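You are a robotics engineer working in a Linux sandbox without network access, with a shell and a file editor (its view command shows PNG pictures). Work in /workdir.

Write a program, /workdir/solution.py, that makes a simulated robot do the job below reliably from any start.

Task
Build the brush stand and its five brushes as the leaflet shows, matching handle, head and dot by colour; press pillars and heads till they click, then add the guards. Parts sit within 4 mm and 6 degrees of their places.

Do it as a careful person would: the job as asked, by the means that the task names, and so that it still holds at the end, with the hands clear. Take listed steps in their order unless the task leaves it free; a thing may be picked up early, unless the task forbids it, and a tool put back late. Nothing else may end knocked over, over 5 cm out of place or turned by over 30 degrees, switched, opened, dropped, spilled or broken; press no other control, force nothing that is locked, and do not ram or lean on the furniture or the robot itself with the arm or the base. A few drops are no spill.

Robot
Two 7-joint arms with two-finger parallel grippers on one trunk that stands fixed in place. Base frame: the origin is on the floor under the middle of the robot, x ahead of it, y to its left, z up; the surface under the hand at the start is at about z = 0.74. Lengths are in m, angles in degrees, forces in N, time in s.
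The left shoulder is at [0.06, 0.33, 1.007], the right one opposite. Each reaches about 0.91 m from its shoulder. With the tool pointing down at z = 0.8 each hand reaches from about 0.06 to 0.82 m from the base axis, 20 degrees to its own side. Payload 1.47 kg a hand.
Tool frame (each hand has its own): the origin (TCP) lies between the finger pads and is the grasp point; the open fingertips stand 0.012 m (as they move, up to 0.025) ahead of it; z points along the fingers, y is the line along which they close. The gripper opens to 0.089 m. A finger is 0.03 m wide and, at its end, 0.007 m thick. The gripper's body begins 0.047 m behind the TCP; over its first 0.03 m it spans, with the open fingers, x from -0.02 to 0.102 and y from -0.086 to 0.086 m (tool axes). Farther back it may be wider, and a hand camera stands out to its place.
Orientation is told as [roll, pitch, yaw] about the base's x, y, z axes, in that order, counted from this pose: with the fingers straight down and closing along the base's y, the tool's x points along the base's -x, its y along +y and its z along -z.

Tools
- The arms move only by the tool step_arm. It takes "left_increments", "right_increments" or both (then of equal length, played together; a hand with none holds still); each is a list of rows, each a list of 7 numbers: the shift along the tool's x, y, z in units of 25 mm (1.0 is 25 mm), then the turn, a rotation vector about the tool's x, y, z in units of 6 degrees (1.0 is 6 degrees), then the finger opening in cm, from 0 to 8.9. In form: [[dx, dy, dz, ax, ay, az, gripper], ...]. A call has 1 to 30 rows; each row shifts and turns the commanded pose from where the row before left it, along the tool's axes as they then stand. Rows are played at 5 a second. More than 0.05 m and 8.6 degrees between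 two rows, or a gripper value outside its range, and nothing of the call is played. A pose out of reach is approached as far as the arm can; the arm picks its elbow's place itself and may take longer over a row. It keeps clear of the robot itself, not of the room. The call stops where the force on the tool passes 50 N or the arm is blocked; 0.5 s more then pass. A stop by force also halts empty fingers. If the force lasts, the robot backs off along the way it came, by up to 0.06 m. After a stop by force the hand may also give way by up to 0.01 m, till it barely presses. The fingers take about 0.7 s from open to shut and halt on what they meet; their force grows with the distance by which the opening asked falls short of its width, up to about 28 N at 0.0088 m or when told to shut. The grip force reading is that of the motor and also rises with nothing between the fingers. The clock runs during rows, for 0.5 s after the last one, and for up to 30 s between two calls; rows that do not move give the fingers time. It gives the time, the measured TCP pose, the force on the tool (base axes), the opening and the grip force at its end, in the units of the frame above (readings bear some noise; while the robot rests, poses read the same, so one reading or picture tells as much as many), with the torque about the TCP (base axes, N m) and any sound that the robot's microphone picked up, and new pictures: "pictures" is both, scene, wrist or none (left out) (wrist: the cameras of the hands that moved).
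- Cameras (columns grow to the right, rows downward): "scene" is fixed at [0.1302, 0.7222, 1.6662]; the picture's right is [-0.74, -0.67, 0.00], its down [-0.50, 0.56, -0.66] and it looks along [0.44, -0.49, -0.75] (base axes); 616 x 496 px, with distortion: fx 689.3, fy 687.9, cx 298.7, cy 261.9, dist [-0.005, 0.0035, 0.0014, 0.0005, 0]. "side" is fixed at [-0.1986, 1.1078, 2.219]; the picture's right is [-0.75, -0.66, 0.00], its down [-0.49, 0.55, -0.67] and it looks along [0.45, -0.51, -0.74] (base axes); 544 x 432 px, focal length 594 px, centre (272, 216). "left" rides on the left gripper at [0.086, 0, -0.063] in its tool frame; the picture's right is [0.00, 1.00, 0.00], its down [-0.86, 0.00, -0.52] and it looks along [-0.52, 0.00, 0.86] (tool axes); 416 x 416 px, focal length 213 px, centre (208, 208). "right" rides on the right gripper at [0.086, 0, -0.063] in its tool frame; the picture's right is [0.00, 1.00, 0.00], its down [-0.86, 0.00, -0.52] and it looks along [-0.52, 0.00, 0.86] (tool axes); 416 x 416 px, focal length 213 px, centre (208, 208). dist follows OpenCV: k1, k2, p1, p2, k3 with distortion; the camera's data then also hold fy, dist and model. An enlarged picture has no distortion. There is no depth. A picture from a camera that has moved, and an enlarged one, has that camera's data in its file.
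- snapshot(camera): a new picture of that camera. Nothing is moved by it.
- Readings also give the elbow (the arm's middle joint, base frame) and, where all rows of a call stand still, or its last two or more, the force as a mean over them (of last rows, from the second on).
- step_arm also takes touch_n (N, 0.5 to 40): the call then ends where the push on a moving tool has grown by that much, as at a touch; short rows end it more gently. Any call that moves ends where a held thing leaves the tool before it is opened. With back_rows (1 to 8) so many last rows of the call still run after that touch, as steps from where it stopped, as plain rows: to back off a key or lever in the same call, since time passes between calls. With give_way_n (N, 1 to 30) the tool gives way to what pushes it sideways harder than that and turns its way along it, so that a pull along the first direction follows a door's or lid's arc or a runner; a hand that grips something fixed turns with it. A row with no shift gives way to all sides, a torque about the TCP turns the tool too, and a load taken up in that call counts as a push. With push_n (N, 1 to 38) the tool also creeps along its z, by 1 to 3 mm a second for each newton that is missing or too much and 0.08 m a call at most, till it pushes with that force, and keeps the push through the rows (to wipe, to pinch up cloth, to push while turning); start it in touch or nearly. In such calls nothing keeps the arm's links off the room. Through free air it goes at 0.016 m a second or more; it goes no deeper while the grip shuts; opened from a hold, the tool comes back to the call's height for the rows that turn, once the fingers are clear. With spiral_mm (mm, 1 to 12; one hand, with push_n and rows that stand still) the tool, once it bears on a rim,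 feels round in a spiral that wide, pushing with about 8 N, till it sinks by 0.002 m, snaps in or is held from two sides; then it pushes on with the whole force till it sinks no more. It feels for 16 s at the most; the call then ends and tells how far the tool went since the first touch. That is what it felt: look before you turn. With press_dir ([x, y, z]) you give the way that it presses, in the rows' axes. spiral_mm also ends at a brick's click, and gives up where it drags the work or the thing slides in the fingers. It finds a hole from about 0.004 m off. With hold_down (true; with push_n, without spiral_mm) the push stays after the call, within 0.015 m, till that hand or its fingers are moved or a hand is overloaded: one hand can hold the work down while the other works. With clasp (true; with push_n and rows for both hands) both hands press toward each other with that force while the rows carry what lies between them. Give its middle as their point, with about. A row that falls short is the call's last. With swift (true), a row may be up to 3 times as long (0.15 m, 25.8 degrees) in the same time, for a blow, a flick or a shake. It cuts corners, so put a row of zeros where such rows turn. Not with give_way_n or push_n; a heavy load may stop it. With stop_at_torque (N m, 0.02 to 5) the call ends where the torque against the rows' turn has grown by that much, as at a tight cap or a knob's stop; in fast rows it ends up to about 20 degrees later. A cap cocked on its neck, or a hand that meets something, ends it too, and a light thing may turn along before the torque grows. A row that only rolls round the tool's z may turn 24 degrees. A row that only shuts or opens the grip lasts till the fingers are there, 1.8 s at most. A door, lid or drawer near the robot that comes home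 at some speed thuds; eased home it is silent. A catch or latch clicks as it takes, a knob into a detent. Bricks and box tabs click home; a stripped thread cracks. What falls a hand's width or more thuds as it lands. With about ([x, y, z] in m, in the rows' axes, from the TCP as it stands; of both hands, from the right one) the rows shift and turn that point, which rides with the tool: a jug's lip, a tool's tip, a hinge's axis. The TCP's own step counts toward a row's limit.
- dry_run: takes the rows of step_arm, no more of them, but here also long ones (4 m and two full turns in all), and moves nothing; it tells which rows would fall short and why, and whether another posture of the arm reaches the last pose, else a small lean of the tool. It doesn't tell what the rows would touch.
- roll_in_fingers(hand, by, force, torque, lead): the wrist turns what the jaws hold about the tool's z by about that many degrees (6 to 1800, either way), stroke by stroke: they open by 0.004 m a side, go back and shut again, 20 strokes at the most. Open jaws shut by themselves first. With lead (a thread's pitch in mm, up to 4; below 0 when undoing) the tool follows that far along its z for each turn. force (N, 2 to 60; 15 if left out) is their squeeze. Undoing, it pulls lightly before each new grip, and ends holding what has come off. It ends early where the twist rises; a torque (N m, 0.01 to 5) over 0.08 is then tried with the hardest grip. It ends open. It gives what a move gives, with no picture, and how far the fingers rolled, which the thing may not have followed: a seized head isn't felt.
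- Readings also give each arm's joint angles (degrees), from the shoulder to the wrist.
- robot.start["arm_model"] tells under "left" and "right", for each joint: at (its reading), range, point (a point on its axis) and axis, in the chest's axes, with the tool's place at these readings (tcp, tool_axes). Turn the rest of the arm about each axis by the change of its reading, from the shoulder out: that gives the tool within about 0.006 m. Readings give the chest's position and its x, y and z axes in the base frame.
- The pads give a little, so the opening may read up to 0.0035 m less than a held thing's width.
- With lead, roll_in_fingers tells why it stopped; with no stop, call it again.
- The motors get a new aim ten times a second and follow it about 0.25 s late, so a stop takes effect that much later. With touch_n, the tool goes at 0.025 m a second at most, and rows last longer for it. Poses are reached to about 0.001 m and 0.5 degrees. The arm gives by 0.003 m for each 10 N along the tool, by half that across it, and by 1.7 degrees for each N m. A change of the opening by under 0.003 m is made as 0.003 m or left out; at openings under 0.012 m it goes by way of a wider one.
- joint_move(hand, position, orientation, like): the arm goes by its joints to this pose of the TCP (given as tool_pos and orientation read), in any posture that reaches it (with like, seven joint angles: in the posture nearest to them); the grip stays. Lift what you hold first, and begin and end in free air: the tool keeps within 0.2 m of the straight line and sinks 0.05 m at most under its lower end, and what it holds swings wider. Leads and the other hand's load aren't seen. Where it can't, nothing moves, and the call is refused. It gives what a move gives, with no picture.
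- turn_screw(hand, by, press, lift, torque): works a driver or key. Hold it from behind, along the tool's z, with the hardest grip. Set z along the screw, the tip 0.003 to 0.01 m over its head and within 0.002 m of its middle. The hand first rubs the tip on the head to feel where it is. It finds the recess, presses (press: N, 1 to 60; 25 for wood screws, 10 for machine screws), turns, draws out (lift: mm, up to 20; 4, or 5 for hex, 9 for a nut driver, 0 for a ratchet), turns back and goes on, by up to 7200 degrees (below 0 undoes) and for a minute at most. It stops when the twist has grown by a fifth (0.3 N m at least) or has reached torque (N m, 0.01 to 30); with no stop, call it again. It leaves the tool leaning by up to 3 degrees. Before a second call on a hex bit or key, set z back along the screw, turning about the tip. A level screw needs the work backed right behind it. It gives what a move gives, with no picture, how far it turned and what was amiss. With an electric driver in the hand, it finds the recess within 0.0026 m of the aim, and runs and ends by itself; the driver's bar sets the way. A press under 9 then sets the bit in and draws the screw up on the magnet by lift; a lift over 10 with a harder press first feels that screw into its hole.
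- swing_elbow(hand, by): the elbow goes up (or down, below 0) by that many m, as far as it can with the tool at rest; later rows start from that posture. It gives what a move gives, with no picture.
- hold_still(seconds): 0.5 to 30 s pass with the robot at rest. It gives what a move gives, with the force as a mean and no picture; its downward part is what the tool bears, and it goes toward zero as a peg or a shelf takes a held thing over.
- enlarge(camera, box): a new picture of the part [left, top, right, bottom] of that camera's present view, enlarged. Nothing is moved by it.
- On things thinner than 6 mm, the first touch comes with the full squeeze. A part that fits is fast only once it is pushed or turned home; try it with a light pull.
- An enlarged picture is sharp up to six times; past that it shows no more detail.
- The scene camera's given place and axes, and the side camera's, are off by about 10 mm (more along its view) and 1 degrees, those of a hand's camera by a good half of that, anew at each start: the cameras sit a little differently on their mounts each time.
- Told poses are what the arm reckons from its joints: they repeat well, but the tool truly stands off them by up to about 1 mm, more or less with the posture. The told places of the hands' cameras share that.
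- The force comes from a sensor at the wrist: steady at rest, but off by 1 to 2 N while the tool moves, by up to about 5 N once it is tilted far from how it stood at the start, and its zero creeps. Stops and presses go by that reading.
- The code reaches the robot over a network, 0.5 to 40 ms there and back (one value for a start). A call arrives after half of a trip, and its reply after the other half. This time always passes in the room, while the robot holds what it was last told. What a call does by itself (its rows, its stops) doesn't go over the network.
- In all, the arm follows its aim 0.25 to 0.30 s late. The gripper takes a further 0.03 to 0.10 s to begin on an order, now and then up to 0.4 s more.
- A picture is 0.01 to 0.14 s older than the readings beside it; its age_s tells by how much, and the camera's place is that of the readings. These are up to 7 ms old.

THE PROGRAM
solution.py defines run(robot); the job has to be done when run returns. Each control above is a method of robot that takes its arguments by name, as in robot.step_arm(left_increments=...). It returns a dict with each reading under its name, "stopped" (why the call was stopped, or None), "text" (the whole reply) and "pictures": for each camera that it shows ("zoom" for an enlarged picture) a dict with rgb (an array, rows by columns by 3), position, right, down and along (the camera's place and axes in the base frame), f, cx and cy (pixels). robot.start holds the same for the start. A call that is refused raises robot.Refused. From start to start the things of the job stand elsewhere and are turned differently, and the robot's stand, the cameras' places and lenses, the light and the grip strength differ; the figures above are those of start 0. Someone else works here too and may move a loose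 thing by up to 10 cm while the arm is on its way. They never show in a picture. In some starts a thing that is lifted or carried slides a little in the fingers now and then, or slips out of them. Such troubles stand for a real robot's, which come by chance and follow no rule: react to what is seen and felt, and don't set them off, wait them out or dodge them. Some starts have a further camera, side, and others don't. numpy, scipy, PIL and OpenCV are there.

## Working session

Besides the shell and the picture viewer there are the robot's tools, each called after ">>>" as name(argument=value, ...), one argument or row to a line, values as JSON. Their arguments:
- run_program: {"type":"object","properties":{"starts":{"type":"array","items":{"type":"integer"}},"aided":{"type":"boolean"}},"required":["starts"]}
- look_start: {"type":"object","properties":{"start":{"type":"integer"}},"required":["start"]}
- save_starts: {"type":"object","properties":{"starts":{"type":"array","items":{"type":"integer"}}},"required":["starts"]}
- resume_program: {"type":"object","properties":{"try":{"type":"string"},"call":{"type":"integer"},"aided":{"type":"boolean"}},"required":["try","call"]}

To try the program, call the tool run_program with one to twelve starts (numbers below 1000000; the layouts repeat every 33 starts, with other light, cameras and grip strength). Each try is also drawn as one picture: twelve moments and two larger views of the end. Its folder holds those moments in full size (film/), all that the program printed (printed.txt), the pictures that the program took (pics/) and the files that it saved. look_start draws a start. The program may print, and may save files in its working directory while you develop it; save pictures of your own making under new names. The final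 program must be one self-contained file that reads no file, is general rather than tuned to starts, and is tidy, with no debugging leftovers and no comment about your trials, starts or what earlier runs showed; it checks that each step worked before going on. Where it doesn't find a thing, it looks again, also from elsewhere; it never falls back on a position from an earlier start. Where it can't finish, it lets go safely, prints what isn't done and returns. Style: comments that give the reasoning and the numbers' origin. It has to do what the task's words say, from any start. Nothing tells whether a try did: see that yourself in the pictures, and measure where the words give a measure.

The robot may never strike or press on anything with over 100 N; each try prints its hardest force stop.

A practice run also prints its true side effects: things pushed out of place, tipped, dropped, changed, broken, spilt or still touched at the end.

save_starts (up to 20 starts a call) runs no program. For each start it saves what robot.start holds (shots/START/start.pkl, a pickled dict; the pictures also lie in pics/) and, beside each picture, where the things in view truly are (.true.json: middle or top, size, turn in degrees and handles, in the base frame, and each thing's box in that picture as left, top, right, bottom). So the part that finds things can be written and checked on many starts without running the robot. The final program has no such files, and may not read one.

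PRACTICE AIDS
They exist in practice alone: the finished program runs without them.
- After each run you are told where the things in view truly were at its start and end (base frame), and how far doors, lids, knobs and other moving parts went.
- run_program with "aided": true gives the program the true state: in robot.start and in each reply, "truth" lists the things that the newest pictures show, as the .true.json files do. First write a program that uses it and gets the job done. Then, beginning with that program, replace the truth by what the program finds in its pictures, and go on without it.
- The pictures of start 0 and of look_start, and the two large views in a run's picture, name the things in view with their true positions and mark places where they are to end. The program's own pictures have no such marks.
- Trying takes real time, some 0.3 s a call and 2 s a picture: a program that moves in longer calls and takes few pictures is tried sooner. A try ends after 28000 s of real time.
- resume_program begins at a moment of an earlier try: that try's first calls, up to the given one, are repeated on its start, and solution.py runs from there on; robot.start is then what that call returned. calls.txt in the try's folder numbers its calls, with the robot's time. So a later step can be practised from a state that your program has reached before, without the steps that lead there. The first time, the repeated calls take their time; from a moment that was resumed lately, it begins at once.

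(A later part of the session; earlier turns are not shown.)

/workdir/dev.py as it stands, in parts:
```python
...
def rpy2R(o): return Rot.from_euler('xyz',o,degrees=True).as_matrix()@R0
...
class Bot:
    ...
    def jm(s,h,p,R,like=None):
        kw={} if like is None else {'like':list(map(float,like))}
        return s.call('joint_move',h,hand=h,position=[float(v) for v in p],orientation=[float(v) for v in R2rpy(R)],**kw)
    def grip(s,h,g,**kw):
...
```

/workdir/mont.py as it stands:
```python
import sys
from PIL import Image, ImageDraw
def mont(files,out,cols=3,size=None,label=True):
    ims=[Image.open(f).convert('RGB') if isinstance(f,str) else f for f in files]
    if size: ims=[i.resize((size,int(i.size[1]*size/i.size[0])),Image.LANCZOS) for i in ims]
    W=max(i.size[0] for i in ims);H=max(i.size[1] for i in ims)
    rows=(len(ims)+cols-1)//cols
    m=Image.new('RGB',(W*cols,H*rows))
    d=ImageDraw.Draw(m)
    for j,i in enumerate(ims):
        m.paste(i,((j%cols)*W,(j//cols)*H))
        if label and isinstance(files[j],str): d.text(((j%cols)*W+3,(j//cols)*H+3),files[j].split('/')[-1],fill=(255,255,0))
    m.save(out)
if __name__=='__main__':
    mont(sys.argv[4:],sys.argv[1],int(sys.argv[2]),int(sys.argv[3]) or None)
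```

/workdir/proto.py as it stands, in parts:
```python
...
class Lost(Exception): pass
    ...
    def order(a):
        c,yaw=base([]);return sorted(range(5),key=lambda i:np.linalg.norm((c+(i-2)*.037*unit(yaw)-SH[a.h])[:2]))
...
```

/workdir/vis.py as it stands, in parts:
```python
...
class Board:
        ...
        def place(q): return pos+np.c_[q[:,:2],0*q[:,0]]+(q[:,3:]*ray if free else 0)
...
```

```bash
cd /workdir && for s in 0 1 3 4 6 11 12 14 15 19 27 31; do grep -B1 SLID runs/013_start$s/log.txt | grep INHAND | cut -c1-200 | sed "s/^/$s /"; done; for s in 0 1 3 6 11 12 14 15 27 31; do echo $s $(grep DEPTH runs/013_start$s/log.txt | awk '{printf "%s:%s ",$2,$3}'); echo "   " $(grep SNAP runs/013_start$s/log.txt | awk '{printf "%s:%s ",$2,$4}');done; grep -A45 "PART e1" runs/013_start3/log.txt | cut -c1-260
```

```text
0 INHAND h1 [-0.9  0.1  1.8] {'name': 'teal brush handle', 'centre': [0.576, 0.146, 0.863], 'size': [0.013, 0.013, 0.088], 'yaw': -115.0, 'tilt': 0, 'foot_top_z': [0.819, 0.907]}
0 INHAND e1 [-0.5 -0.9  4.9] {'name': 'teal flat top brush head', 'centre': [0.576, 0.148, 0.876], 'size': [0.022, 0.022, 0.036], 'yaw': -22.0, 'tilt': 0, 'foot_top_z': [0.858, 0.894]}
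1 INHAND h2 [ 0.  -2.1  0. ] {'name': 'yellow brush handle', 'centre': [0.602, 0.086, 0.861], 'size': [0.013, 0.013, 0.088], 'yaw': -135.0, 'tilt': 0, 'foot_top_z': [0.817, 0.905]}
1 INHAND e1 [-0.5  1.5  4.8] {'name': 'teal flat top brush head', 'centre': [0.576, 0.112, 0.874], 'size': [0.022, 0.022, 0.036], 'yaw': -26.0, 'tilt': 0, 'foot_top_z': [0.856, 0.892]}
3 INHAND e1 [-2.   0.1  4.8] {'name': 'teal flat top brush head', 'centre': [0.604, 0.156, 0.873], 'size': [0.022, 0.022, 0.036], 'yaw': -38.0, 'tilt': 1, 'foot_top_z': [0.855, 0.891]}
4 INHAND e1 [-0.4  0.   4.9] {'name': 'teal flat top brush head', 'centre': [0.63, -0.058, 0.874], 'size': [0.022, 0.022, 0.036], 'yaw': -91.0, 'tilt': 0, 'foot_top_z': [0.856, 0.892]}
6 INHAND h2 [-1.2 -1.6  2.5] {'name': 'yellow brush handle', 'centre': [0.639, -0.064, 0.861], 'size': [0.013, 0.013, 0.088], 'yaw': -115.0, 'tilt': 0, 'foot_top_z': [0.817, 0.905]}
6 INHAND e1 [0.3 0.7 4.9] {'name': 'teal flat top brush head', 'centre': [0.66, -0.032, 0.874], 'size': [0.022, 0.022, 0.036], 'yaw': -62.0, 'tilt': 0, 'foot_top_z': [0.856, 0.892]}
6 INHAND e0 [-0.3 -0.7  2.7] {'name': 'pink blending brush head', 'centre': [0.678, 0.001, 0.878], 'size': [0.022, 0.022, 0.046], 'yaw': -47.0, 'tilt': 0, 'foot_top_z': [0.855, 0.901]}
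11 INHAND p0 [ 0.  -0.2  2.5] {'name': 'stand pillar', 'centre': [0.569, -0.083, 0.804], 'size': [0.016, 0.016, 0.045], 'yaw': -141.0, 'tilt': 0, 'foot_top_z': [0.782, 0.827]}
11 INHAND e1 [ 0.5 -1.   5.1] {'name': 'teal flat top brush head', 'centre': [0.569, -0.019, 0.873], 'size': [0.022, 0.022, 0.036], 'yaw': -57.0, 'tilt': 1, 'foot_top_z': [0.855, 0.892]}
12 INHAND e1 [0.4 0.2 5.1] {'name': 'teal flat top brush head', 'centre': [0.601, 0.037, 0.875], 'size': [0.022, 0.022, 0.036], 'yaw': -66.0, 'tilt': 0, 'foot_top_z': [0.857, 0.893]}
14 INHAND e1 [ 0.5 -1.2  4.1] {'name': 'teal flat top brush head', 'centre': [0.482, 0.101, 0.874], 'size': [0.022, 0.022, 0.036], 'yaw': -45.0, 'tilt': 1, 'foot_top_z': [0.856, 0.892]}
15 INHAND h3 [-2.7 -1.9  3. ] {'name': 'purple brush handle', 'centre': [0.631, 0.088, 0.862], 'size': [0.013, 0.013, 0.088], 'yaw': -121.0, 'tilt': 0, 'foot_top_z': [0.818, 0.906]}
15 INHAND e0 [ 1.2  1.4 -1.1] {'name': 'pink blending brush head', 'centre': [0.631, -0.024, 0.879], 'size': [0.022, 0.022, 0.046], 'yaw': -31.0, 'tilt': 0, 'foot_top_z': [0.856, 0.902]}
15 INHAND e1 [-0.5 -0.7  4.8] {'name': 'teal flat top brush head', 'centre': [0.63, 0.013, 0.875], 'size': [0.022, 0.022, 0.036], 'yaw': -48.0, 'tilt': 0, 'foot_top_z': [0.857, 0.893]}
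19 INHAND h3 [-0.9 -1.8  0.5] {'name': 'purple brush handle', 'centre': [0.647, 0.02, 0.893], 'size': [0.013, 0.013, 0.088], 'yaw': -105.0, 'tilt': 1, 'foot_top_z': [0.849, 0.938]}
19 INHAND e1 [ 0.1 -1.2  4.7] {'name': 'teal flat top brush head', 'centre': [0.636, -0.048, 0.874], 'size': [0.022, 0.022, 0.036], 'yaw': -55.0, 'tilt': 0, 'foot_top_z': [0.856, 0.892]}
27 INHAND e1 [-0.2  0.7  5.1] {'name': 'teal flat top brush head', 'centre': [0.619, 0.031, 0.873], 'size': [0.022, 0.022, 0.036], 'yaw': -54.0, 'tilt': 0, 'foot_top_z': [0.855, 0.892]}
27 INHAND e0 [-1.6  2.3  0.5] {'name': 'pink blending brush head', 'centre': [0.618, 0.067, 0.879], 'size': [0.022, 0.022, 0.046], 'yaw': -42.0, 'tilt': 0, 'foot_top_z': [0.856, 0.903]}
27 INHAND g4 [-0.4  2.4 -0.7] {'name': 'clear brush guard', 'centre': [0.62, -0.081, 0.915], 'size': [0.022, 0.022, 0.041], 'yaw': -50.0, 'tilt': 0, 'foot_top_z': [0.895, 0.936]}
31 INHAND h4 [ 0.5 -1.6 -1.1] {'name': 'orange brush handle', 'centre': [0.632, 0.181, 0.863], 'size': [0.013, 0.013, 0.088], 'yaw': -112.0, 'tilt': 0, 'foot_top_z': [0.819, 0.907]}
31 INHAND h2 [-0.7 -0.2  2. ] {'name': 'yellow brush handle', 'centre': [0.633, 0.107, 0.864], 'size': [0.013, 0.013, 0.088], 'yaw': -121.0, 'tilt': 1, 'foot_top_z': [0.82, 0.908]}
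31 INHAND h1 [ 2.  -1.6 -0.8] {'name': 'teal brush handle', 'centre': [0.633, 0.07, 0.862], 'size': [0.013, 0.013, 0.088], 'yaw': -107.0, 'tilt': 1, 'foot_top_z': [0.818, 0.906]}
31 INHAND h0 [-0.  -3.2  0.1] {'name': 'pink brush handle', 'centre': [0.631, 0.036, 0.86], 'size': [0.013, 0.013, 0.088], 'yaw': -120.0, 'tilt': 1, 'foot_top_z': [0.816, 0.905]}
31 INHAND e1 [ 0.5 -0.9  5.2] {'name': 'teal flat top brush head', 'centre': [0.632, 0.07, 0.874], 'size': [0.022, 0.022, 0.036], 'yaw': -58.0, 'tilt': 0, 'foot_top_z': [0.856, 0.892]}
0 p0:1.5 p1:1.5 plate:0.4 h0:-0.1 h1:-1.8 h2:0.0 h3:-0.2 h4:0.0 e2:7.2 e1:2.3 e3:7.6 e0:7.7 e4:7.6 g2:-0.5 g1:-0.5 g3:-0.4 g0:-0.5 g4:-0.6
    p0:-0.4 p1:-1.5 e2:-0.6 e1:-7.1 e3:-1.9 e0:0.3 e4:-0.9
1 p0:6.6 p1:1.2 plate:-0.3 h0:-0.3 h1:-0.1 h2:-0.4 h3:0.2 h4:0.2 e1:2.7 e2:7.2 e0:6.6 e3:7.0 e4:6.5 g1:-0.5 g2:-0.9 g0:-0.8 g3:-0.4 g4:-0.5
    p0:-0.3 p1:-0.0 e1:-6.1 e2:-1.6 e0:0.4 e3:-1.0 e4:0.2
3 p0:1.3 p1:1.4 plate:-0.2 h0:-0.2 h1:0.1 h2:-0.2 h3:0.1 h4:-0.2 e2:7.1 e1:2.5 e3:7.7 e0:7.5 e4:6.3 g2:-0.7 g1:-0.5 g3:0.4 g0:-0.7 g4:-0.3
    p0:-0.4 p1:0.1 e2:-0.2 e1:-6.0 e3:-1.8 e0:-0.6 e4:0.1
6 p0:1.3 p1:1.5 plate:6.7 h1:0.2 h0:-0.0 h2:16.1 h3:0.1 h4:-0.2 e4:6.7 e3:6.9 e2:6.9 e1:2.3 e0:7.5 g4:-0.8 g3:-0.4 g2:-1.0 g1:-0.7 g0:-0.6
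    p0:-4.6 p1:0.2 e4:-0.0 e3:-0.5 e2:-0.8 e1:-5.6 e0:-1.3
11 p0:0.1 p1:6.4 plate:0.2 h4:-0.1 h3:0.2 h2:0.1 h1:-0.2 h0:0.0 e0:6.1 e1:1.4 e2:7.5 e3:6.3 e4:6.8 g0:-1.9 g1:-0.6 g2:-0.6 g3:-0.4 g4:0.0
    p0:-2.4 p1:-9.0 e0:0.2 e1:-5.6 e2:-1.1 e3:0.0 e4:0.7
12 p0:1.1 p1:1.0 plate:0.1 h4:-0.2 h3:-0.2 h2:0.1 h1:0.1 h0:-0.2 e0:7.1 e1:2.1 e2:10.0 e3:8.1 e4:6.8 g0:-0.5 g1:-0.8 g2:-0.9 g3:-0.8 g4:-0.7
    p0:-0.3 p1:-0.8 e0:-1.2 e1:-5.7 e2:0.6 e3:-1.5 e4:-0.0
14 p0:0.9 p1:1.5 plate:1.3 h0:-0.1 h1:-0.3 h2:0.1 h3:0.1 h4:0.4 e4:7.5 e3:6.7 e2:6.5 e1:2.1 e0:7.2 g4:-0.5 g3:-0.6 g2:-0.4 g1:-0.8 g0:-0.8
    p0:-0.1 p1:-0.2 e4:-0.9 e3:-0.8 e2:0.6 e1:-3.9 e0:-0.6
15 p0:6.2 p1:6.7 plate:-0.2 h4:-0.1 h3:2.7 h2:-0.3 h1:-0.1 h0:0.1 e0:8.7 e1:3.0 e2:8.1 e3:6.9 e4:6.1 g0:-0.5 g1:-0.5 g2:-1.2 g3:-0.7 g4:-0.7
    p0:-0.5 p1:0.0 e0:0.2 e1:-7.0 e2:-2.0 e3:-0.7 e4:0.3
27 p0:7.7 p1:1.4 plate:0.1 h0:-0.1 h1:-0.1 h2:0.1 h3:0.1 h4:-0.2 e4:7.4 e3:6.7 e2:6.8 e1:1.6 e0:6.3 g4:-0.8 g3:-0.6 g2:-0.5 g1:-0.3 g0:-1.1
    p0:-1.6 p1:-5.7 e4:-0.9 e3:0.5 e2:-1.2 e1:-4.9 e0:-1.1
31 p0:1.2 p1:6.6 plate:6.5 h4:6.7 h3:-0.1 h2:5.8 h1:0.8 h0:-0.0 e0:6.5 e1:1.9 e2:6.7 e3:7.5 e4:6.2 g0:-0.8 g1:-0.7 g2:-1.0 g3:-0.6 g4:-0.2
    p0:-1.4 p1:-0.6 e0:0.3 e1:-6.4 e2:0.3 e3:-1.4 e4:-0.2
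PART e1 teal flat top brush head [ 0.6587016  -0.03401992  0.744     ] [0.60521686 0.15634364 0.828     ] tilt 14 az 91.73355908095303
move r 267.3 [0.6541, -0.0363, 0.8313] [0.0, 14.3, -153.4] F [0.0, 0.5, -0.5] w 0.0312 0.1  
LOOK e1_hover 16
move r 268.2 [0.6537, -0.0368, 0.8307] [0.1, 13.8, -153.9] F [-0.2, 0.2, -0.7] w 0.0312 0.1  
move r 270.8 [0.6528, -0.0374, 0.7847] [0.0, 14.1, -153.4] F [-0.3, 0.3, -0.6] w 0.0312 0.0  
move r 271.5 [0.6544, -0.0362, 0.781] [0.0, 14.2, -153.9] F [-0.1, 0.1, -0.6] w 0.0312 0.0  
grip r 272.7 [0.6546, -0.0361, 0.7817] [0.1, 13.8, -153.9] F [-0.6, 0.0, 1.3] w 0.0156 28.0  
LOOK e1_grip 16
HOLD [-4.25824373e-03 -1.60548218e-05  3.77746886e-02] {'name': 'teal flat top brush head', 'centre': [0.659, -0.034, 0.762], 'size': [0.022, 0.022, 0.036], 'yaw': -103.0, 'tilt': 0, 'foot_top_z': [0.744, 0.78]}
move r 273.7 [0.6532, -0.0375, 0.8047] [0.0, 14.2, -154.0] F [-0.3, 0.1, -0.8] w 0.0156 28.2  
move r 275.2 [0.6552, -0.0372, 0.9275] [-0.1, 14.1, -153.5] F [-0.3, 0.2, -0.7] w 0.0156 27.8  
move r 278.1 [0.6042, 0.1518, 0.8928] [-0.2, 14.0, -88.5] F [-0.7, 0.0, -0.2] w 0.0156 27.9  
LOOK e1_stand 16
LOOK e1_target 16
LOOK e1_over 16
INHAND e1 [-2.   0.1  4.8] {'name': 'teal flat top brush head', 'centre': [0.604, 0.156, 0.873], 'size': [0.022, 0.022, 0.036], 'yaw': -38.0, 'tilt': 1, 'foot_top_z': [0.855, 0.891]}
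SLID e1
move r 279.2 [0.6055, 0.1522, 0.8826] [-0.1, 14.0, -88.0] F [-0.5, 0.0, -0.1] w 0.0156 27.5  
move r 280.5 [0.6053, 0.1518, 0.8733] [-0.2, 14.0, -88.0] F [-0.6, -0.2, 0.4] w 0.0156 27.9 stopped in row 3 (right hand): the force on the tool changed by as much as was asked; the commanded pose now lies on the row's line, as far along as the tool got 
DEPTH e1 2.5
move r 281.2 [0.6052, 0.1516, 0.8732] [0.0, 14.2, -88.0] F [-0.7, 0.0, 3.3] w 0.0156 28.4  
move r 282.0 [0.6051, 0.1514, 0.8726] [0.1, 14.3, -88.0] F [-0.8, -0.1, 6.0] w 0.0156 27.8  
move r 282.8 [0.6055, 0.1517, 0.8722] [0.2, 14.4, -88.0] F [-1.0, -0.3, 8.4] w 0.0156 28.1  
move r 283.5 [0.605, 0.1517, 0.8719] [0.1, 14.0, -88.1] F [-0.8, -0.4, 11.6] w 0.0156 28.0  
move r 284.3 [0.6055, 0.1519, 0.8717] [0.2, 14.2, -88.1] F [-1.0, -0.5, 13.9] w 0.0156 27.6  
move r 285.0 [0.605, 0.1524, 0.8699] [-0.3, 14.3, -88.0] F [-0.5, 0.5, 15.8] w 0.0156 27.9  
move r 285.8 [0.6062, 0.1513, 0.8696] [0.0, 14.4, -88.1] F [-0.5, -0.1, 18.7] w 0.0156 28.5  
move r 286.5 [0.605, 0.1519, 0.8695] [0.1, 14.5, -88.0] F [-0.7, -0.1, 20.7] w 0.0156 28.1  
move r 287.3 [0.6057, 0.1521, 0.8691] [0.1, 14.0, -87.8] F [-0.5, 0.1, 23.5] w 0.0156 27.6  
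move r 288.0 [0.6049, 0.1507, 0.8635] [-0.4, 13.8, -88.1] F [-0.9, 0.4, 23.2] w 0.0156 27.7  ['heard: snap']
move r 289.8 [0.6047, 0.1516, 0.8648] [0.0, 13.8, -88.1] F [-1.5, -0.8, -0.7] w 0.0156 28.0  
SNAP e1 True -6.0
grip r 291.5 [0.6044, 0.1513, 0.8639] [0.0, 13.8, -88.1] F [-0.6, 0.0, -0.4] w 0.0224 0.1  
move r 292.4 [0.6047, 0.1511, 0.9267] [-0.1, 14.5, -88.2] F [-0.9, 0.5, -0.7] w 0.0224 0.0  
LOOK e1_done 16
DONE e1 [0.6052 0.1563 0.828 ] {'name': 'teal flat top brush head', 'centre': [0.605, 0.157, 0.846], 'size': [0.022, 0.022, 0.036], 'yaw': -41.0, 'tilt': 0, 'foot_top_z': [0.828, 0.864]}
PART e3 purple xx brush head [ 0.64700415 -0.08468716  0.744     ] [0.65278314 0.09965636 0.828     ] tilt 14 az -14.064947870649348
move r 296.0 [0.6416, -0.0877, 0.8322] [0.2, 14.1, -157.6] F [-0.3, 0.3, -0.4] w 0.0316 0.0  
LOOK e3_hover 16
move r 296.9 [0.6403, -0.0868, 0.8308] [0.2, 14.1, -157.1] F [-0.1, 0.4, -0.7] w 0.0316 0.1  
move r 299.4 [0.6415, -0.0873, 0.7844] [0.2, 14.0, -157.2] F [-0.2, 0.0, -0.6] w 0.0316 0.0  
move r 300.2 [0.6412, -0.0871, 0.7818] [-0.3, 13.9, -157.3] F [-0.1, 0.4, -0.6] w 0.0316 0.0  
grip r 301.1 [0.6414, -0.0869, 0.7809] [-0.3, 13.9, -157.3] F [-0.2, 0.2, -0.7] w 0.016 28.1  
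LOOK e3_grip 16
HOLD [-0.00301683  0.00031637  0.03726542] None
move r 302.1 [0.6413, -0.0874, 0.8061] [-0.3, 13.9, -157.3] F [-0.1, 0.2, -0.6] w 0.016 28.2  
```

```bash
cd /workdir && for s in 0 1 3 4 6 11 12 14 15 19 27 31; do echo $s $(grep -h "^PLATE" runs/013_start$s/log.txt) $(grep -h "INHAND plate" runs/013_start$s/log.txt | sed "s/{.*'yaw'/yaw/") ; done; python mont.py tmp/a.png 6 277 runs/013_start{15,31}/pl_{hover,grip,stand,over,above,done}.png runs/013_start15/{base_hover,base_grip,base_done,end0,h4_stand,g4_stand}.png 2>&1 | tail -1; grep -h "^BASE " runs/013_start*/log.txt
```

```text
0 PLATE [0.727 0.418 0.756] -96.0 -50.0 0 INHAND plate [-0.1 0.2 -0.1] yaw: -50.0, 'tilt': 1, 'foot_top_z': [0.832, 0.84]}
1 PLATE [0.723 0.406 0.756] -91.0 -50.0 0 INHAND plate [ 1.1 -1. 0.1] yaw: -50.0, 'tilt': 0, 'foot_top_z': [0.832, 0.838]}
3 PLATE [0.762 0.441 0.756] -93.0 -50.0 2 INHAND plate [-0.9 1. 0.1] yaw: -50.0, 'tilt': 0, 'foot_top_z': [0.832, 0.839]}
4 PLATE [0.83 0.286 0.756] -92.0 -38.0 22
6 PLATE [0.811 0.232 0.756] -82.0 -120.0 12 INHAND plate [ 0.6 -0.3 -0.2] yaw: -119.0, 'tilt': 0, 'foot_top_z': [0.833, 0.839]}
11 PLATE [0.782 0.264 0.756] -102.0 -90.0 4 INHAND plate [ 0.5 -0.4 0.2] yaw: -90.0, 'tilt': 0, 'foot_top_z': [0.831, 0.839]}
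12 PLATE [0.809 0.412 0.756] -81.0 -90.0 10 INHAND plate [ 0.7 0.6 -1.2] yaw: -90.0, 'tilt': 0, 'foot_top_z': [0.833, 0.84]}
14 PLATE [0.678 0.477 0.756] -74.0 -80.0 0 INHAND plate [-0.5 0. 0.3] yaw: -80.0, 'tilt': 1, 'foot_top_z': [0.831, 0.839]}
15 PLATE [0.845 0.338 0.756] -100.0 -90.0 18 INHAND plate [-0.5 1. -0.1] yaw: -90.0, 'tilt': 0, 'foot_top_z': [0.832, 0.838]}
19 PLATE [0.817 0.166 0.756] -97.0 -100.0 14 INHAND plate [-1.3 -0. 0.3] yaw: -93.0, 'tilt': 4, 'foot_top_z': [0.847, 0.863]}
27 PLATE [0.819 0.247 0.756] -97.0 -90.0 12 INHAND plate [ 0.1 -0.6 0.6] yaw: -90.0, 'tilt': 0, 'foot_top_z': [0.832, 0.839]}
31 PLATE [0.816 0.412 0.756] -86.0 -90.0 12 INHAND plate [-0.6 0.3 1. ] yaw: -90.0, 'tilt': 1, 'foot_top_z': [0.831, 0.838]}
FileNotFoundError: [Errno 2] No such file or directory: 'runs/013_start15/end0.png'
BASE [0.683 0.119 0.756] -17.0 -> [0.6   0.119 0.756] 130 left -17.0 0
BASE [0.695 0.099 0.756] 21.0 -> [0.6   0.079 0.756] 130 left 21.0 0
BASE [ 0.739 -0.004  0.756] 147.0 -> [0.57  0.016 0.756] 90 right -33.0 20
BASE [0.72  0.084 0.756] 29.0 -> [0.6   0.074 0.756] 90 left 29.0 0
BASE [0.649 0.136 0.756] -8.0 -> [0.49  0.066 0.756] 100 left -8.0 0
BASE [0.762 0.061 0.756] 162.0 -> [0.63  0.051 0.756] 90 left -18.0 10
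BASE [ 0.759 -0.065  0.756] -10.0 -> [ 0.63  -0.085  0.756] 80 right -10.0 10
BASE [0.753 0.004 0.756] -30.0 -> [ 0.62  -0.006  0.756] 90 left -30.0 14
BASE [0.649 0.159 0.756] -20.0 -> [0.63  0.129 0.756] 130 left -20.0 0
BASE [0.709 0.104 0.756] 143.0 -> [0.63  0.104 0.756] 90 left -37.0 0
BASE [ 0.718 -0.021  0.756] -39.0 -> [0.64  0.009 0.756] 90 right -39.0 10
BASE [ 0.675 -0.105  0.756] 164.0 -> [ 0.64  -0.065  0.756] 60 right -16.0 0
```

View /workdir/tmp/a.png

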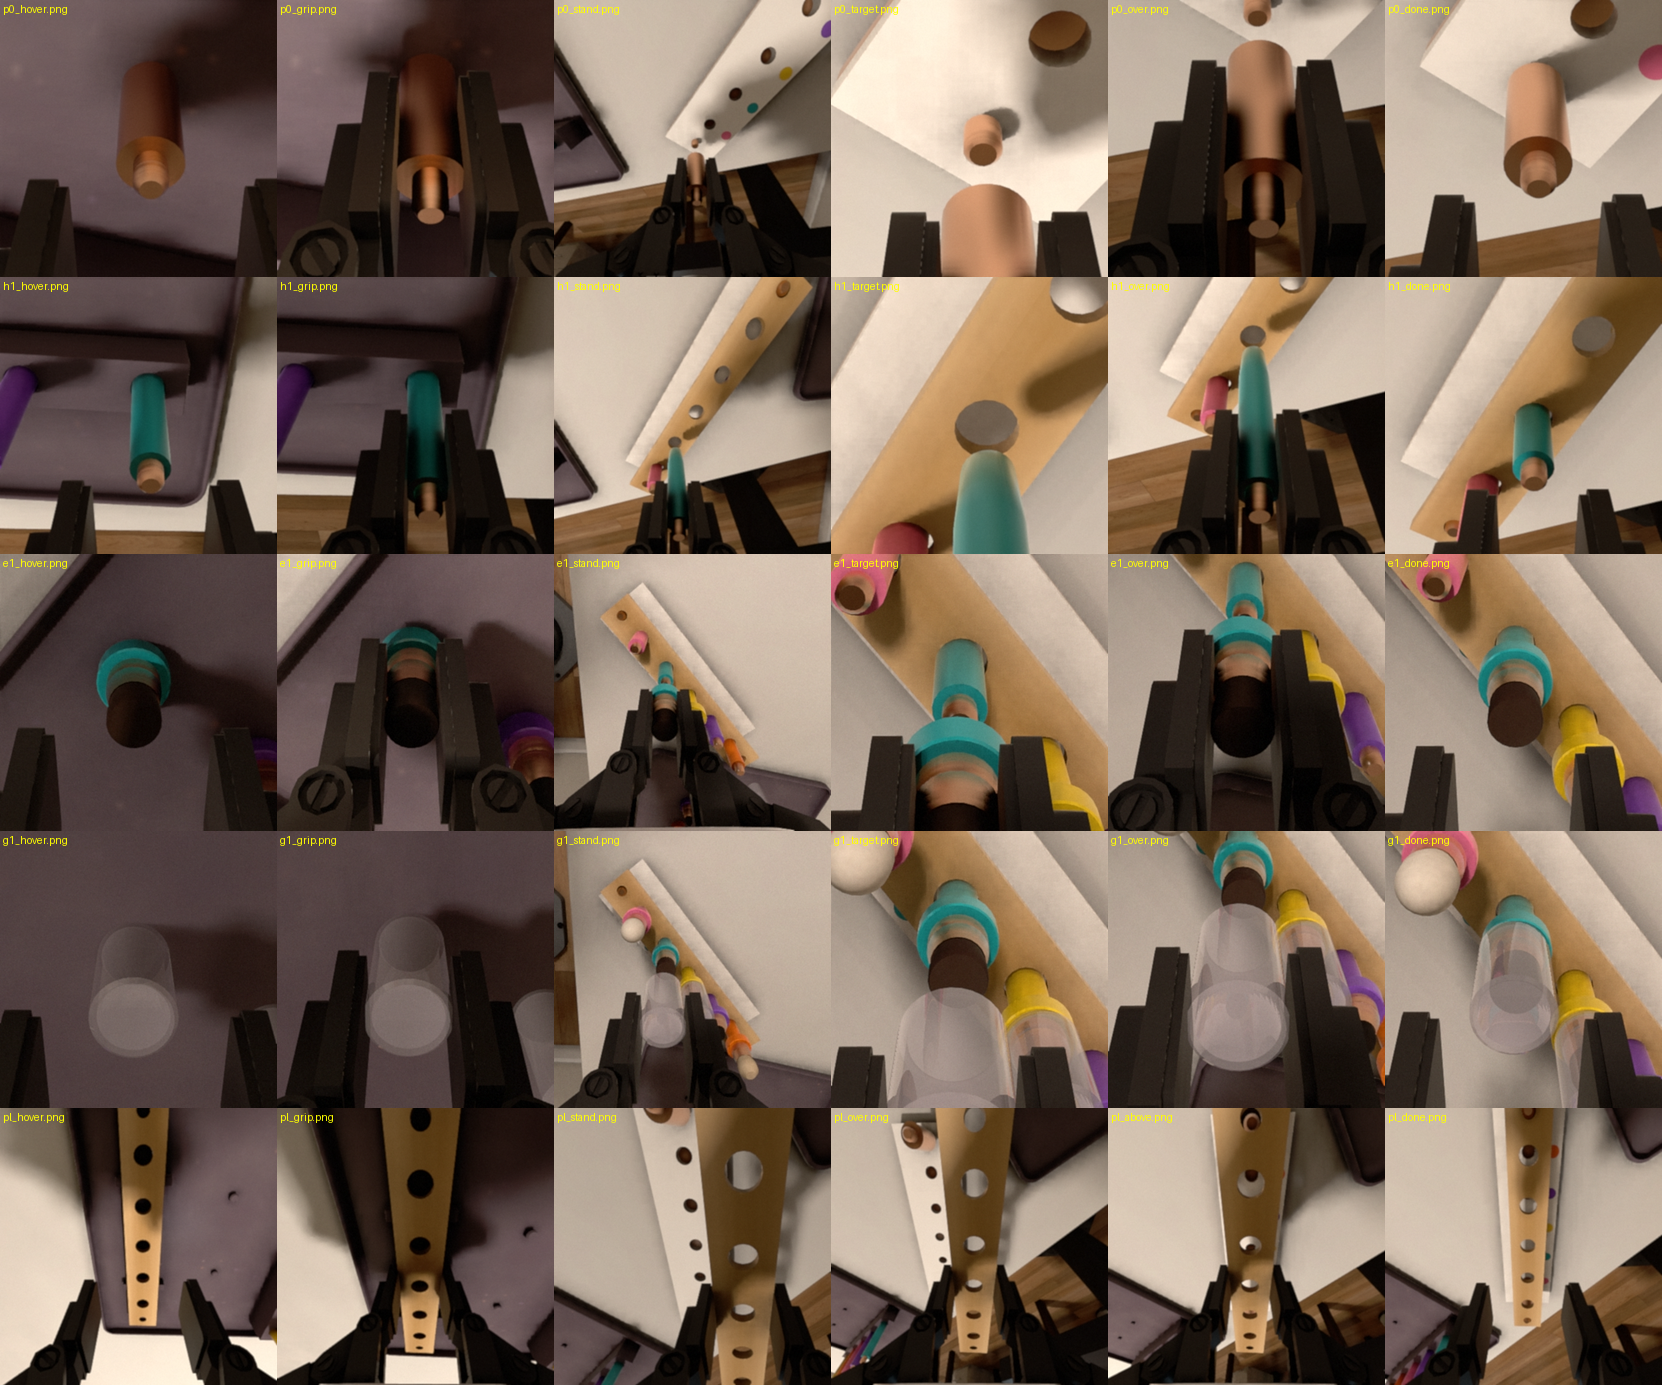

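```bash
mkdir -p /workdir/src && cd /workdir && cat > src/a_vision.py <<'E'
"""Builds the brush stand: pillars, holder plate, handles, heads and guards, in the leaflet's order.

Everything is found in the hand cameras' pictures by laying the outline of a part's model over
the picture's edges. Lengths are in m (part models in mm), angles in degrees, forces in N.
"""
import itertools
from dataclasses import dataclass

import cv2
import numpy as np
from scipy.optimize import least_squares, linear_sum_assignment
from scipy.spatial.transform import Rotation

MM = 0.001
UP = np.array([0.0, 0.0, 1.0])
FLAT = np.array([1.0, 1.0, 0.0])


class Trouble(Exception):
    """A step did not go as it should; it may be tried again."""


# ---------------------------------------------------------------- geometry

def unit(azimuth):
    a = np.radians(azimuth)
    return np.stack([np.cos(a), np.sin(a), np.zeros_like(a)], -1)


def bearing(vector):
    return np.degrees(np.arctan2(vector[..., 1], vector[..., 0]))


def wrap(angle, period=360):
    return (angle + period / 2) % period - period / 2


def turn(axis, angle):
    return Rotation.from_rotvec(np.multiply.outer(np.radians(angle), axis)).as_matrix()


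def apart(a, b):
    """Distance as seen from above."""
    return np.linalg.norm((a - b)[..., :2], axis=-1)


def at_level(point, z):
    return point * FLAT + z * UP


def ring(radius, count):
    """Points of a level circle and its directions there."""
    angles = (np.arange(count) + 0.5) * 360 / count
    return radius * unit(angles), unit(angles + 90)


def lattice(*axes):
    return np.stack(np.meshgrid(*axes, indexing="ij"), -1).reshape(-1, len(axes))


def span(radius, step):
    return np.arange(-int(radius / step), int(radius / step) + 1) * step


def clearance(a, b):
    """Gap between two rectangles, given by their corners anticlockwise; below 0 if they overlap."""
    return max(((other - one[i]) @ unit(bearing(one[i] - one[i - 1]) - 90)).min()
               for one, other in ((a, b), (b, a)) for i in range(4))


def climb(score, start, steps, rounds=3):
    """Pattern search for the highest score, with the steps halved after each round."""
    best, steps = np.array(start, float), np.array(steps, float)
    pattern = np.array(list(itertools.product((0, -1, 1), repeat=len(best))))
    for _ in range(rounds):
        for _ in range(8):
            winner = score(best + pattern * steps).argmax()
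            best = best + pattern[winner] * steps
            if winner == 0:
                break
        steps /= 2
    return best


# ---------------------------------------------------------------- seeing

class View:
    """A picture with its camera. `error` is the camera's shift and turn on its mount."""

    def __init__(self, picture, error):
        self.picture, self.error = picture, error
        self.rgb = np.float32(picture["rgb"])
        self.middle = np.array([picture["cx"], picture["cy"]]) - 0.5   # pixel centres
        self.gradients = {}

    def camera(self, error=None):
        error, told = self.error if error is None else error, self.picture
        axes = np.column_stack([told["right"], told["down"], told["along"]])
        eye = np.array(told["position"]) + axes @ error[:3]
        return eye, axes @ Rotation.from_rotvec(error[3:]).as_matrix()

    def project(self, points, error=None):
        eye, axes = self.camera(error)
        seen = (points - eye) @ axes
        return self.picture["f"] * seen[..., :2] / np.maximum(seen[..., 2:], MM) + self.middle

    def scale(self, point):
        """Pixels per metre at that point."""
        eye, axes = self.camera()
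        return self.picture["f"] / max((point - eye) @ axes[:, 2], MM)

    @staticmethod
    def sample(image, pixels):
        flat = np.float32(pixels.reshape(-1, 2))
        rows = np.pad(flat, ((0, -len(flat) % 1024), (0, 0))).reshape(-1, 1024, 2)   # remap's size limit
        values = cv2.remap(image, rows, None, cv2.INTER_LINEAR).reshape(-1, 3)
        return values[:len(flat)].reshape(*pixels.shape[:-1], 3)

    def edges(self, points, tangents, blur):
        """How well the picture shows an edge along each tangent (-1 to 1), and if it is in view.

        `blur` is in m. The response levels off at a step of some 12 grey values, well above the
        grain, so that a clear guard counts nearly as much as the white base in any light.
        """
        blur = max(1.0, round(2 * blur * self.scale(points.reshape(-1, 3).mean(0))) / 2)
        if blur not in self.gradients:
            smooth = cv2.GaussianBlur(self.rgb, (0, 0), blur)
            # Scharr's weights add up to 32; a blurred step of height h has the slope h / (2.5 blur).
            gx, gy = (cv2.Scharr(smooth, -1, *order) * 2.5 * blur / 32 for order in ((1, 0), (0, 1)))
            self.gradients[blur] = np.dstack([(a * b).mean(-1) for a, b in ((gx, gx), (gx, gy), (gy, gy))])
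        pixels = self.project(points)
        way = self.project(points + 0.1 * MM * tangents) - pixels
        u, v = np.moveaxis(way / (np.linalg.norm(way, axis=-1, keepdims=True) + 1e-9), -1, 0)
        xx, xy, yy = np.moveaxis(self.sample(self.gradients[blur], pixels), -1, 0)
        along = np.sqrt(np.maximum(xx * u * u + 2 * xy * u * v + yy * v * v, 0))
        across = np.sqrt(np.maximum(xx + yy - along ** 2, 0))
        inside = ((pixels > 2) & (pixels < np.array(self.rgb.shape[1::-1]) - 3)).all(-1)
        return (across - along) / (across + along + 12) * inside, inside

    def colour(self, points):
        return np.median(self.sample(self.rgb, self.project(points)), axis=0)


@dataclass
class Sighting:
    pos: np.ndarray
    yaw: float = 0.0
    score: float = 0.0

    def point(self, x, y=0.0):
        return self.pos + x * unit(self.yaw) + y * unit(self.yaw + 90)


class Board:
    """A flat oblong with circles (x, y, radius) on it, placed by the middle of its top."""

    def __init__(self, length, width, circles=()):
        self.length, self.width, self.circles = length * MM, width * MM, np.array(circles) * MM
        pieces = [(points + [x, y, 0], tangents)
                  for x, y, radius in self.circles for points, tangents in [ring(radius, 16)]]
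        corners = self.corners(Sighting(np.zeros(3)))
        for a, b in zip(corners, np.roll(corners, 1, 0)):
            shares = np.linspace(0.07, 0.93, int(apart(a, b) / (8 * MM)))   # the corners are rounded
            pieces.append((a + np.outer(shares, b - a), np.tile(unit(bearing(b - a)), (len(shares), 1))))
        self.points, self.tangents = (np.vstack(piece) for piece in zip(*pieces))

    def corners(self, place):
        return np.array([place.point(i * self.length / 2, j * self.width / 2)
                         for i, j in ((1, 1), (-1, 1), (-1, -1), (1, -1))])

    def score(self, view, places, rotations, blur):
        axes = np.swapaxes(rotations, -1, -2)
        edges, inside = view.edges(places[:, None] + self.points @ axes, self.tangents @ axes, blur)
        return edges.sum(-1) / np.maximum(inside.sum(-1), 0.6 * len(self.points))

    def refine(self, view, guess, depth=0.0):
        """The best fit near a guess. With `depth` it may also slide along the line of sight."""
        ray = guess.pos - view.camera()[0]
        axes = np.array([[1, 0, 0], [0, 1, 0], ray / abs(ray[2])])
        fit, grain = np.array([0, 0, 0, guess.yaw]), self.length / 200

        def score(fits, blur):
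            return self.score(view, guess.pos + fits[:, :3] @ axes, turn(UP, fits[:, 3]), blur)

        for step in (grain, grain / 4):
            steps = [step, step, 2 * step * bool(depth), np.degrees(2 * step / self.length)]
            fit = climb(lambda fits: score(fits, 0.8 * step), fit, steps)
        return Sighting(guess.pos + fit[:3] @ axes, fit[3], score(fit[None], grain / 4)[0])

    def search(self, view, around, radius, depth=0.0):
        """The best fit within `radius` at any yaw, and up to `depth` above or below the level given.

        The edges are mapped on to that level for 12 directions; the outline is then slid over the maps.
        """
        step = self.length / 130
        size, margin = len(span(radius, step)), int(self.length * 0.75 / step)
        offsets = (np.arange(size + 2 * margin) - size // 2 - margin) * step
        fits = []
        for rise in {-depth, 0.0, depth}:
            grid = (around + lattice(offsets, offsets, [rise])).reshape(len(offsets), -1, 3)
            maps = [cv2.dilate(np.float32(view.edges(grid, unit(a), 0.6 * step)[0]), np.ones((2, 2)))
                    for a in range(0, 180, 15)]
            peaks = []
            for yaw in np.arange(0, 360, 1.25):
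                cells = np.ceil(self.points @ turn(UP, yaw).T / step).astype(int) + margin
                ways = np.rint((bearing(self.tangents) + yaw) / 15).astype(int) % 12
                total = sum(maps[k][i:i + size, j:j + size] for (i, j, _), k in zip(cells, ways))
                i, j = np.unravel_index(total.argmax(), total.shape)
                peaks.append(Sighting(grid[i + margin, j + margin], yaw, total[i, j]))
            fits += [self.refine(view, peak, depth) for peak in sorted(peaks, key=lambda p: -p.score)[:4]]
        best = max(fits, key=lambda fit: fit.score)
        return Sighting(at_level(best.pos, around[2]), wrap(best.yaw), best.score)


class Turned:
    """An upright round part, placed by the middle of its foot.

    `barrels` are its cylinders (radius, bottom, top), `rims` its sharp circles (radius, height).
    """

    def __init__(self, barrels, rims, clear=False):
        self.barrels, self.rims, self.clear = np.array(barrels) * MM, np.array(rims) * MM, clear

    def hides(self, points, eye):
        """Whether the part stands between the eye and these points, all in its own frame."""
        slope = (eye - points)[..., :2] / (eye - points)[..., 2:]
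        nearest = -(points[..., :2] * slope).sum(-1) / ((slope ** 2).sum(-1) + 1e-9)
        hidden = np.zeros(nearest.shape, bool)
        for radius, bottom, top in self.barrels:
            rise = np.clip(nearest, np.maximum(bottom - points[..., 2], 0), top - points[..., 2])
            miss = np.linalg.norm(points[..., :2] + slope * rise[..., None], axis=-1)
            hidden |= (top > points[..., 2] + 0.1 * MM) & (miss < radius - 0.25 * MM)
        return hidden

    def outline(self, eye):
        """Points and tangents of the rims and flanks that show from an eye in the part's frame."""
        pieces = [(points + height * UP, tangents)
                  for radius, height in self.rims for points, tangents in [ring(radius, int(3 * radius / MM))]]
        away = np.linalg.norm(eye[:2])
        for radius, bottom, top in self.barrels:
            heights = np.arange(bottom + MM, top, 2 * MM)
            if away > max(0.1 * eye[2], radius):   # from straight above no flank shows
                for side in (-1, 1):
                    flank = radius * unit(bearing(eye) + side * np.degrees(np.arccos(radius / away)))
                    pieces.append((flank + np.outer(heights, UP), np.tile(UP, (len(heights), 1))))
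        points, tangents = (np.vstack(piece) for piece in zip(*pieces))
        shown = self.clear | ~self.hides(points, eye)
        return points[shown], tangents[shown]

    def fit(self, view, foot, shifts, axes=np.eye(3), keep=None):
        """The best fit among `foot` plus shifts along `axes`, then refined along the same axes.

        `keep` picks the outline's points, given from the foot, that nothing else hides.
        """
        points, tangents = self.outline(view.camera()[0] - foot)
        if keep:
            kept = keep(points)
            points, tangents = points[kept], tangents[kept]

        def score(moves, blur):
            return view.edges(foot + (moves @ axes)[:, None] + points, tangents, blur)[0].mean(-1)

        best = shifts[score(shifts, 0.5 * MM).argmax()]
        best = climb(lambda moves: score(moves, 0.25 * MM), best, 0.4 * MM * shifts.any(0))
        return Sighting(foot + best @ axes, score=score(best[None], 0.25 * MM)[0])

    def near(self, view, foot, radius, keep=None):
        return self.fit(view, foot, lattice(span(radius, MM), span(radius, MM), [0]), keep=keep)

    def search(self, view, around, radius):
        """All likely places within `radius`, best first. The outline changes little within a tile."""
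        tile = 12 * MM
        fits = [self.near(view, around + shift, tile)
                for shift in lattice(span(radius + tile, 2 * tile), span(radius + tile, 2 * tile), [0])]
        found = []
        for fit in sorted(fits, key=lambda fit: -fit.score):
            if all(apart(fit.pos, other.pos) > 2 * tile for other in found):
                found.append(fit)
        return found


# Sizes and heights of the kit, in mm as measured in close pictures and by touch.
HOLES = np.arange(-2, 3) * 37.0
PEGS = np.array([-100.0, 100.0])
DOT_ROW = -23.0
TRAY = Board(280, 280)
BASE = Board(226, 60, [(x, 0, 6.1) for x in HOLES] + [(x, DOT_ROW, 5.5) for x in HOLES])
PLATE = Board(222, 32, [(x, 0, 7) for x in HOLES] + [(x, 0, 4.5) for x in PEGS])
PEG = Turned([(4, 0, 7)], [(4, 0), (2.5, 9)])
PILLAR = Turned([(8, 0, 36), (4, 36, 43)], [(8, 0), (8, 36), (4, 36), (2.5, 45)])
HANDLE = Turned([(6.5, 52, 80), (4, 80, 86)], [(6.5, 80), (4, 80), (2.65, 88)])
HEAD = Turned([(11, 1.5, 9.5), (8, 9.5, 19), (6.5, 19, 34)], [(11, 1.6), (11, 9.5), (8, 10)])
GUARD = Turned([(11, 1.5, 41)], [(11, 1.5), (9.6, 1.2), (11, 41), (9.1, 40.6)], clear=True)
E
cat > u.py <<'E'
import sys,pickle,time,glob,json
sys.path.insert(0,'/workdir')
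import numpy as np
from PIL import Image,ImageDraw
from mont import mont
from dev import rpy2R
exec(open('/workdir/src/a_vision.py').read())
np.set_printoptions(precision=2,suppress=True,linewidth=170)
CAL=pickle.load(open('/workdir/tmp/cal.pkl','rb'))
STARTS=(0,1,3,6,11,12,14,15,27,31)
def load(s,n,run='013',cal=True):
    d=pickle.load(open(f'/workdir/runs/{run}_start{s}/{n}.pkl','rb'));h=d.get('hand') or {'L':'left','R':'right'}[n[0]]
    v=View(d,CAL[s,h[0].upper()] if cal else np.zeros(6));v.tcp=np.array(d['last'][h+'_tool_pos']);v.R=rpy2R(d['last'][h+'_orientation']);v.truth=d.get('truth');return v
def nearest(v,name,p):
    c=[t for t in v.truth if name in t['name']]
    return min(c,key=lambda t:np.linalg.norm(np.array(t['centre'][:2])-p[:2])) if c else None
def draw(v,pts,k=1,gain=None):
    a=np.clip(v.rgb*(gain or 230/np.percentile(v.rgb,99)),0,255).astype(np.uint8)
    im=Image.fromarray(a).resize((int(416*k),int(416*k)),Image.BICUBIC);d=ImageDraw.Draw(im)
    for x,y in (v.project(pts)+.5)*k: d.ellipse([x-.8,y-.8,x+.8,y+.8],fill=(0,255,0))
    return im
def centre(v,z):
    eye,ax=v.camera();return eye+ax[:,2]*(z-eye[2])/ax[2,2]
def bpts(B,f): return f.pos+B.points@turn(UP,f.yaw).T
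E
cat > t1.py <<'E'
from u import *
ims=[]
for s in STARTS+(4,19):
    for h in 'LR':
        v=load(s,h+'_s',cal=False);t=time.time()
        f=TRAY.search(v,at_level(v.tcp+[.1,0,0],.752),.25);t1=time.time()-t
        w=load(s,h+'_t');g=TRAY.search(w,f.pos,.03)
        T=[t for t in w.truth if {'L':'handle','R':'guard'}[h] in t['name']];a=T[0]['yaw']+90
        c=np.mean([t['centre'] for t in T],0)+{'L':.07,'R':-.02}[h]*unit(a)
        print(s,h,'%.2f %.2f'%(f.score,g.score),(f.pos-c)[:2]*1000,(g.pos-c)[:2]*1000,'%.1f'%wrap(g.yaw-a,90),'%.1fs'%t1)
        if s in(0,15): ims+=[draw(v,bpts(TRAY,f)),draw(w,bpts(TRAY,g))]
    v=load(s,'R_gap',cal=False);t=time.time();f=BASE.search(v,at_level(v.tcp+[.1,0,0],.756),.17,.007);T=nearest(v,'base',f.pos);t=time.time()-t
    v=load(s,'R_gapz',cal=False);g=BASE.search(v,centre(v,.756),.15,.007)
    w=load(s,'L_t');p=PLATE.search(w,centre(w,.759),.15);P=nearest(w,'plate',p.pos)
    print('   base %.2f %.2f'%(f.score,g.score),(f.pos-T['centre'])[:2]*1000,'%.1f %.1f'%(wrap(f.yaw-T['yaw']),wrap(g.yaw-T['yaw'])),'%.1fs'%t,'plate %.2f'%p.score,(p.pos-P['centre'])[:2]*1000,'%.1f'%wrap(p.yaw-P['yaw'],180))
mont(ims,'tmp/a.png',4)
E
python t1.py
```

```text
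0 L 0.66 0.77 [-12.73  -6.87] [-13.69  -6.17] 1.2 1.4s
0 R 0.66 0.72 [-0.87 -2.68] [-3.73  2.74] -0.1 1.4s
   base 0.68 0.77 [ 8.54 -3.19] 0.2 0.1 4.9s plate 0.77 [-3.67 -1.26] 1.3
1 L 0.80 0.72 [-12.52 -10.39] [-8.57 -4.89] -0.4 1.3s
1 R 0.70 0.71 [-17.27  -4.6 ] [-9.53  1.42] -0.5 1.4s
   base 0.70 0.78 [-6.65 -0.16] 0.4 0.4 4.9s plate 0.80 [ 1.11 -1.75] -0.5
3 L 0.80 0.75 [-7.91 -8.24] [-11.03  -3.23] 0.6 1.3s
3 R 0.65 0.65 [-21.01  -0.66] [-7.92  1.67] -0.4 1.3s
   base 0.63 0.73 [-4.75  4.18] -0.8 -0.7 4.9s plate 0.24 [-241.32  -12.41] 2.1
6 L 0.54 0.78 [-18.36  -3.22] [-9.04 -1.91] 0.8 1.4s
6 R 0.80 0.76 [-14.47   0.26] [-9.46 -2.15] 0.2 1.4s
   base 0.67 0.76 [-4.66  1.28] 0.3 0.2 5.1s plate 0.19 [-149.53   -6.4 ] 0.3
11 L 0.79 0.77 [-18.12   8.09] [-11.48  -2.06] 2.9 1.4s
11 R 0.81 0.74 [-1.92 -4.08] [-10.62  -3.9 ] 0.8 1.4s
   base 0.70 0.77 [ 9.71 -1.75] 1.1 1.3 5.0s plate 0.16 [-138.88   52.12] 2.5
12 L 0.78 0.75 [-8.3  -0.17] [-10.71  -5.27] 0.9 1.4s
12 R 0.73 0.63 [-16.75   3.79] [-13.9   -2.55] 0.1 1.3s
   base 0.69 0.77 [-5.86  6.26] 0.1 -0.0 4.7s plate 0.18 [-142.37  -28.56] 0.9
14 L 0.70 0.68 [-11.12  -6.65] [-6.03 -8.81] 0.3 1.3s
14 R 0.68 0.70 [-9.62 -7.78] [-9.01  0.75] -0.8 1.3s
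   base 0.69 0.77 [-0.23  2.86] 0.3 0.3 4.7s plate 0.52 [ 11.55 -37.12] -0.1
15 L 0.74 0.76 [-20.88  -4.51] [-9.67 -0.81] 0.1 1.3s
15 R 0.79 0.66 [-8.1   1.61] [-8.62 -3.54] 0.4 1.5s
   base 0.68 0.75 [1.42 7.33] 1.4 1.3 4.7s plate 0.18 [-142.52   13.23] 0.6
27 L 0.77 0.78 [-14.63   2.97] [-9.97  0.55] 0.7 1.4s
27 R 0.77 0.72 [-5.16 -5.08] [-10.61  -0.33] -0.6 1.4s
   base 0.68 0.76 [ 3.61 -3.58] 0.2 0.2 4.7s plate 0.18 [-140.99   41.81] 0.6
31 L 0.80 0.76 [-6.8  -3.55] [-10.    -6.06] -0.8 1.3s
31 R 0.74 0.66 [ -7.77 -13.62] [-9.08 -2.5 ] 0.2 1.4s
   base 0.69 0.75 [ 0.24 -4.29] -0.1 -0.0 4.7s plate 0.19 [-143.8   -16.45] 0.7
4 L 0.52 0.72 [-25.59  -5.66] [-10.26  -1.01] -0.6 1.4s
4 R 0.71 0.76 [ -8.59 -17.62] [-9.37 -4.2 ] -0.4 1.4s
   base 0.70 0.78 [-4.03 -7.13] -0.4 -0.4 5.3s plate 0.16 [-142.41   29.7 ] -0.1
19 L 0.58 0.73 [-20.44   0.8 ] [-9.76  0.27] 0.8 1.4s
19 R 0.70 0.73 [ -1.82 -18.49] [-9.85 -3.18] 0.6 1.5s
   base 0.68 0.76 [ 5.42 -8.35] 0.7 0.6 4.8s plate 0.18 [-142.17   14.88] 0.4
```

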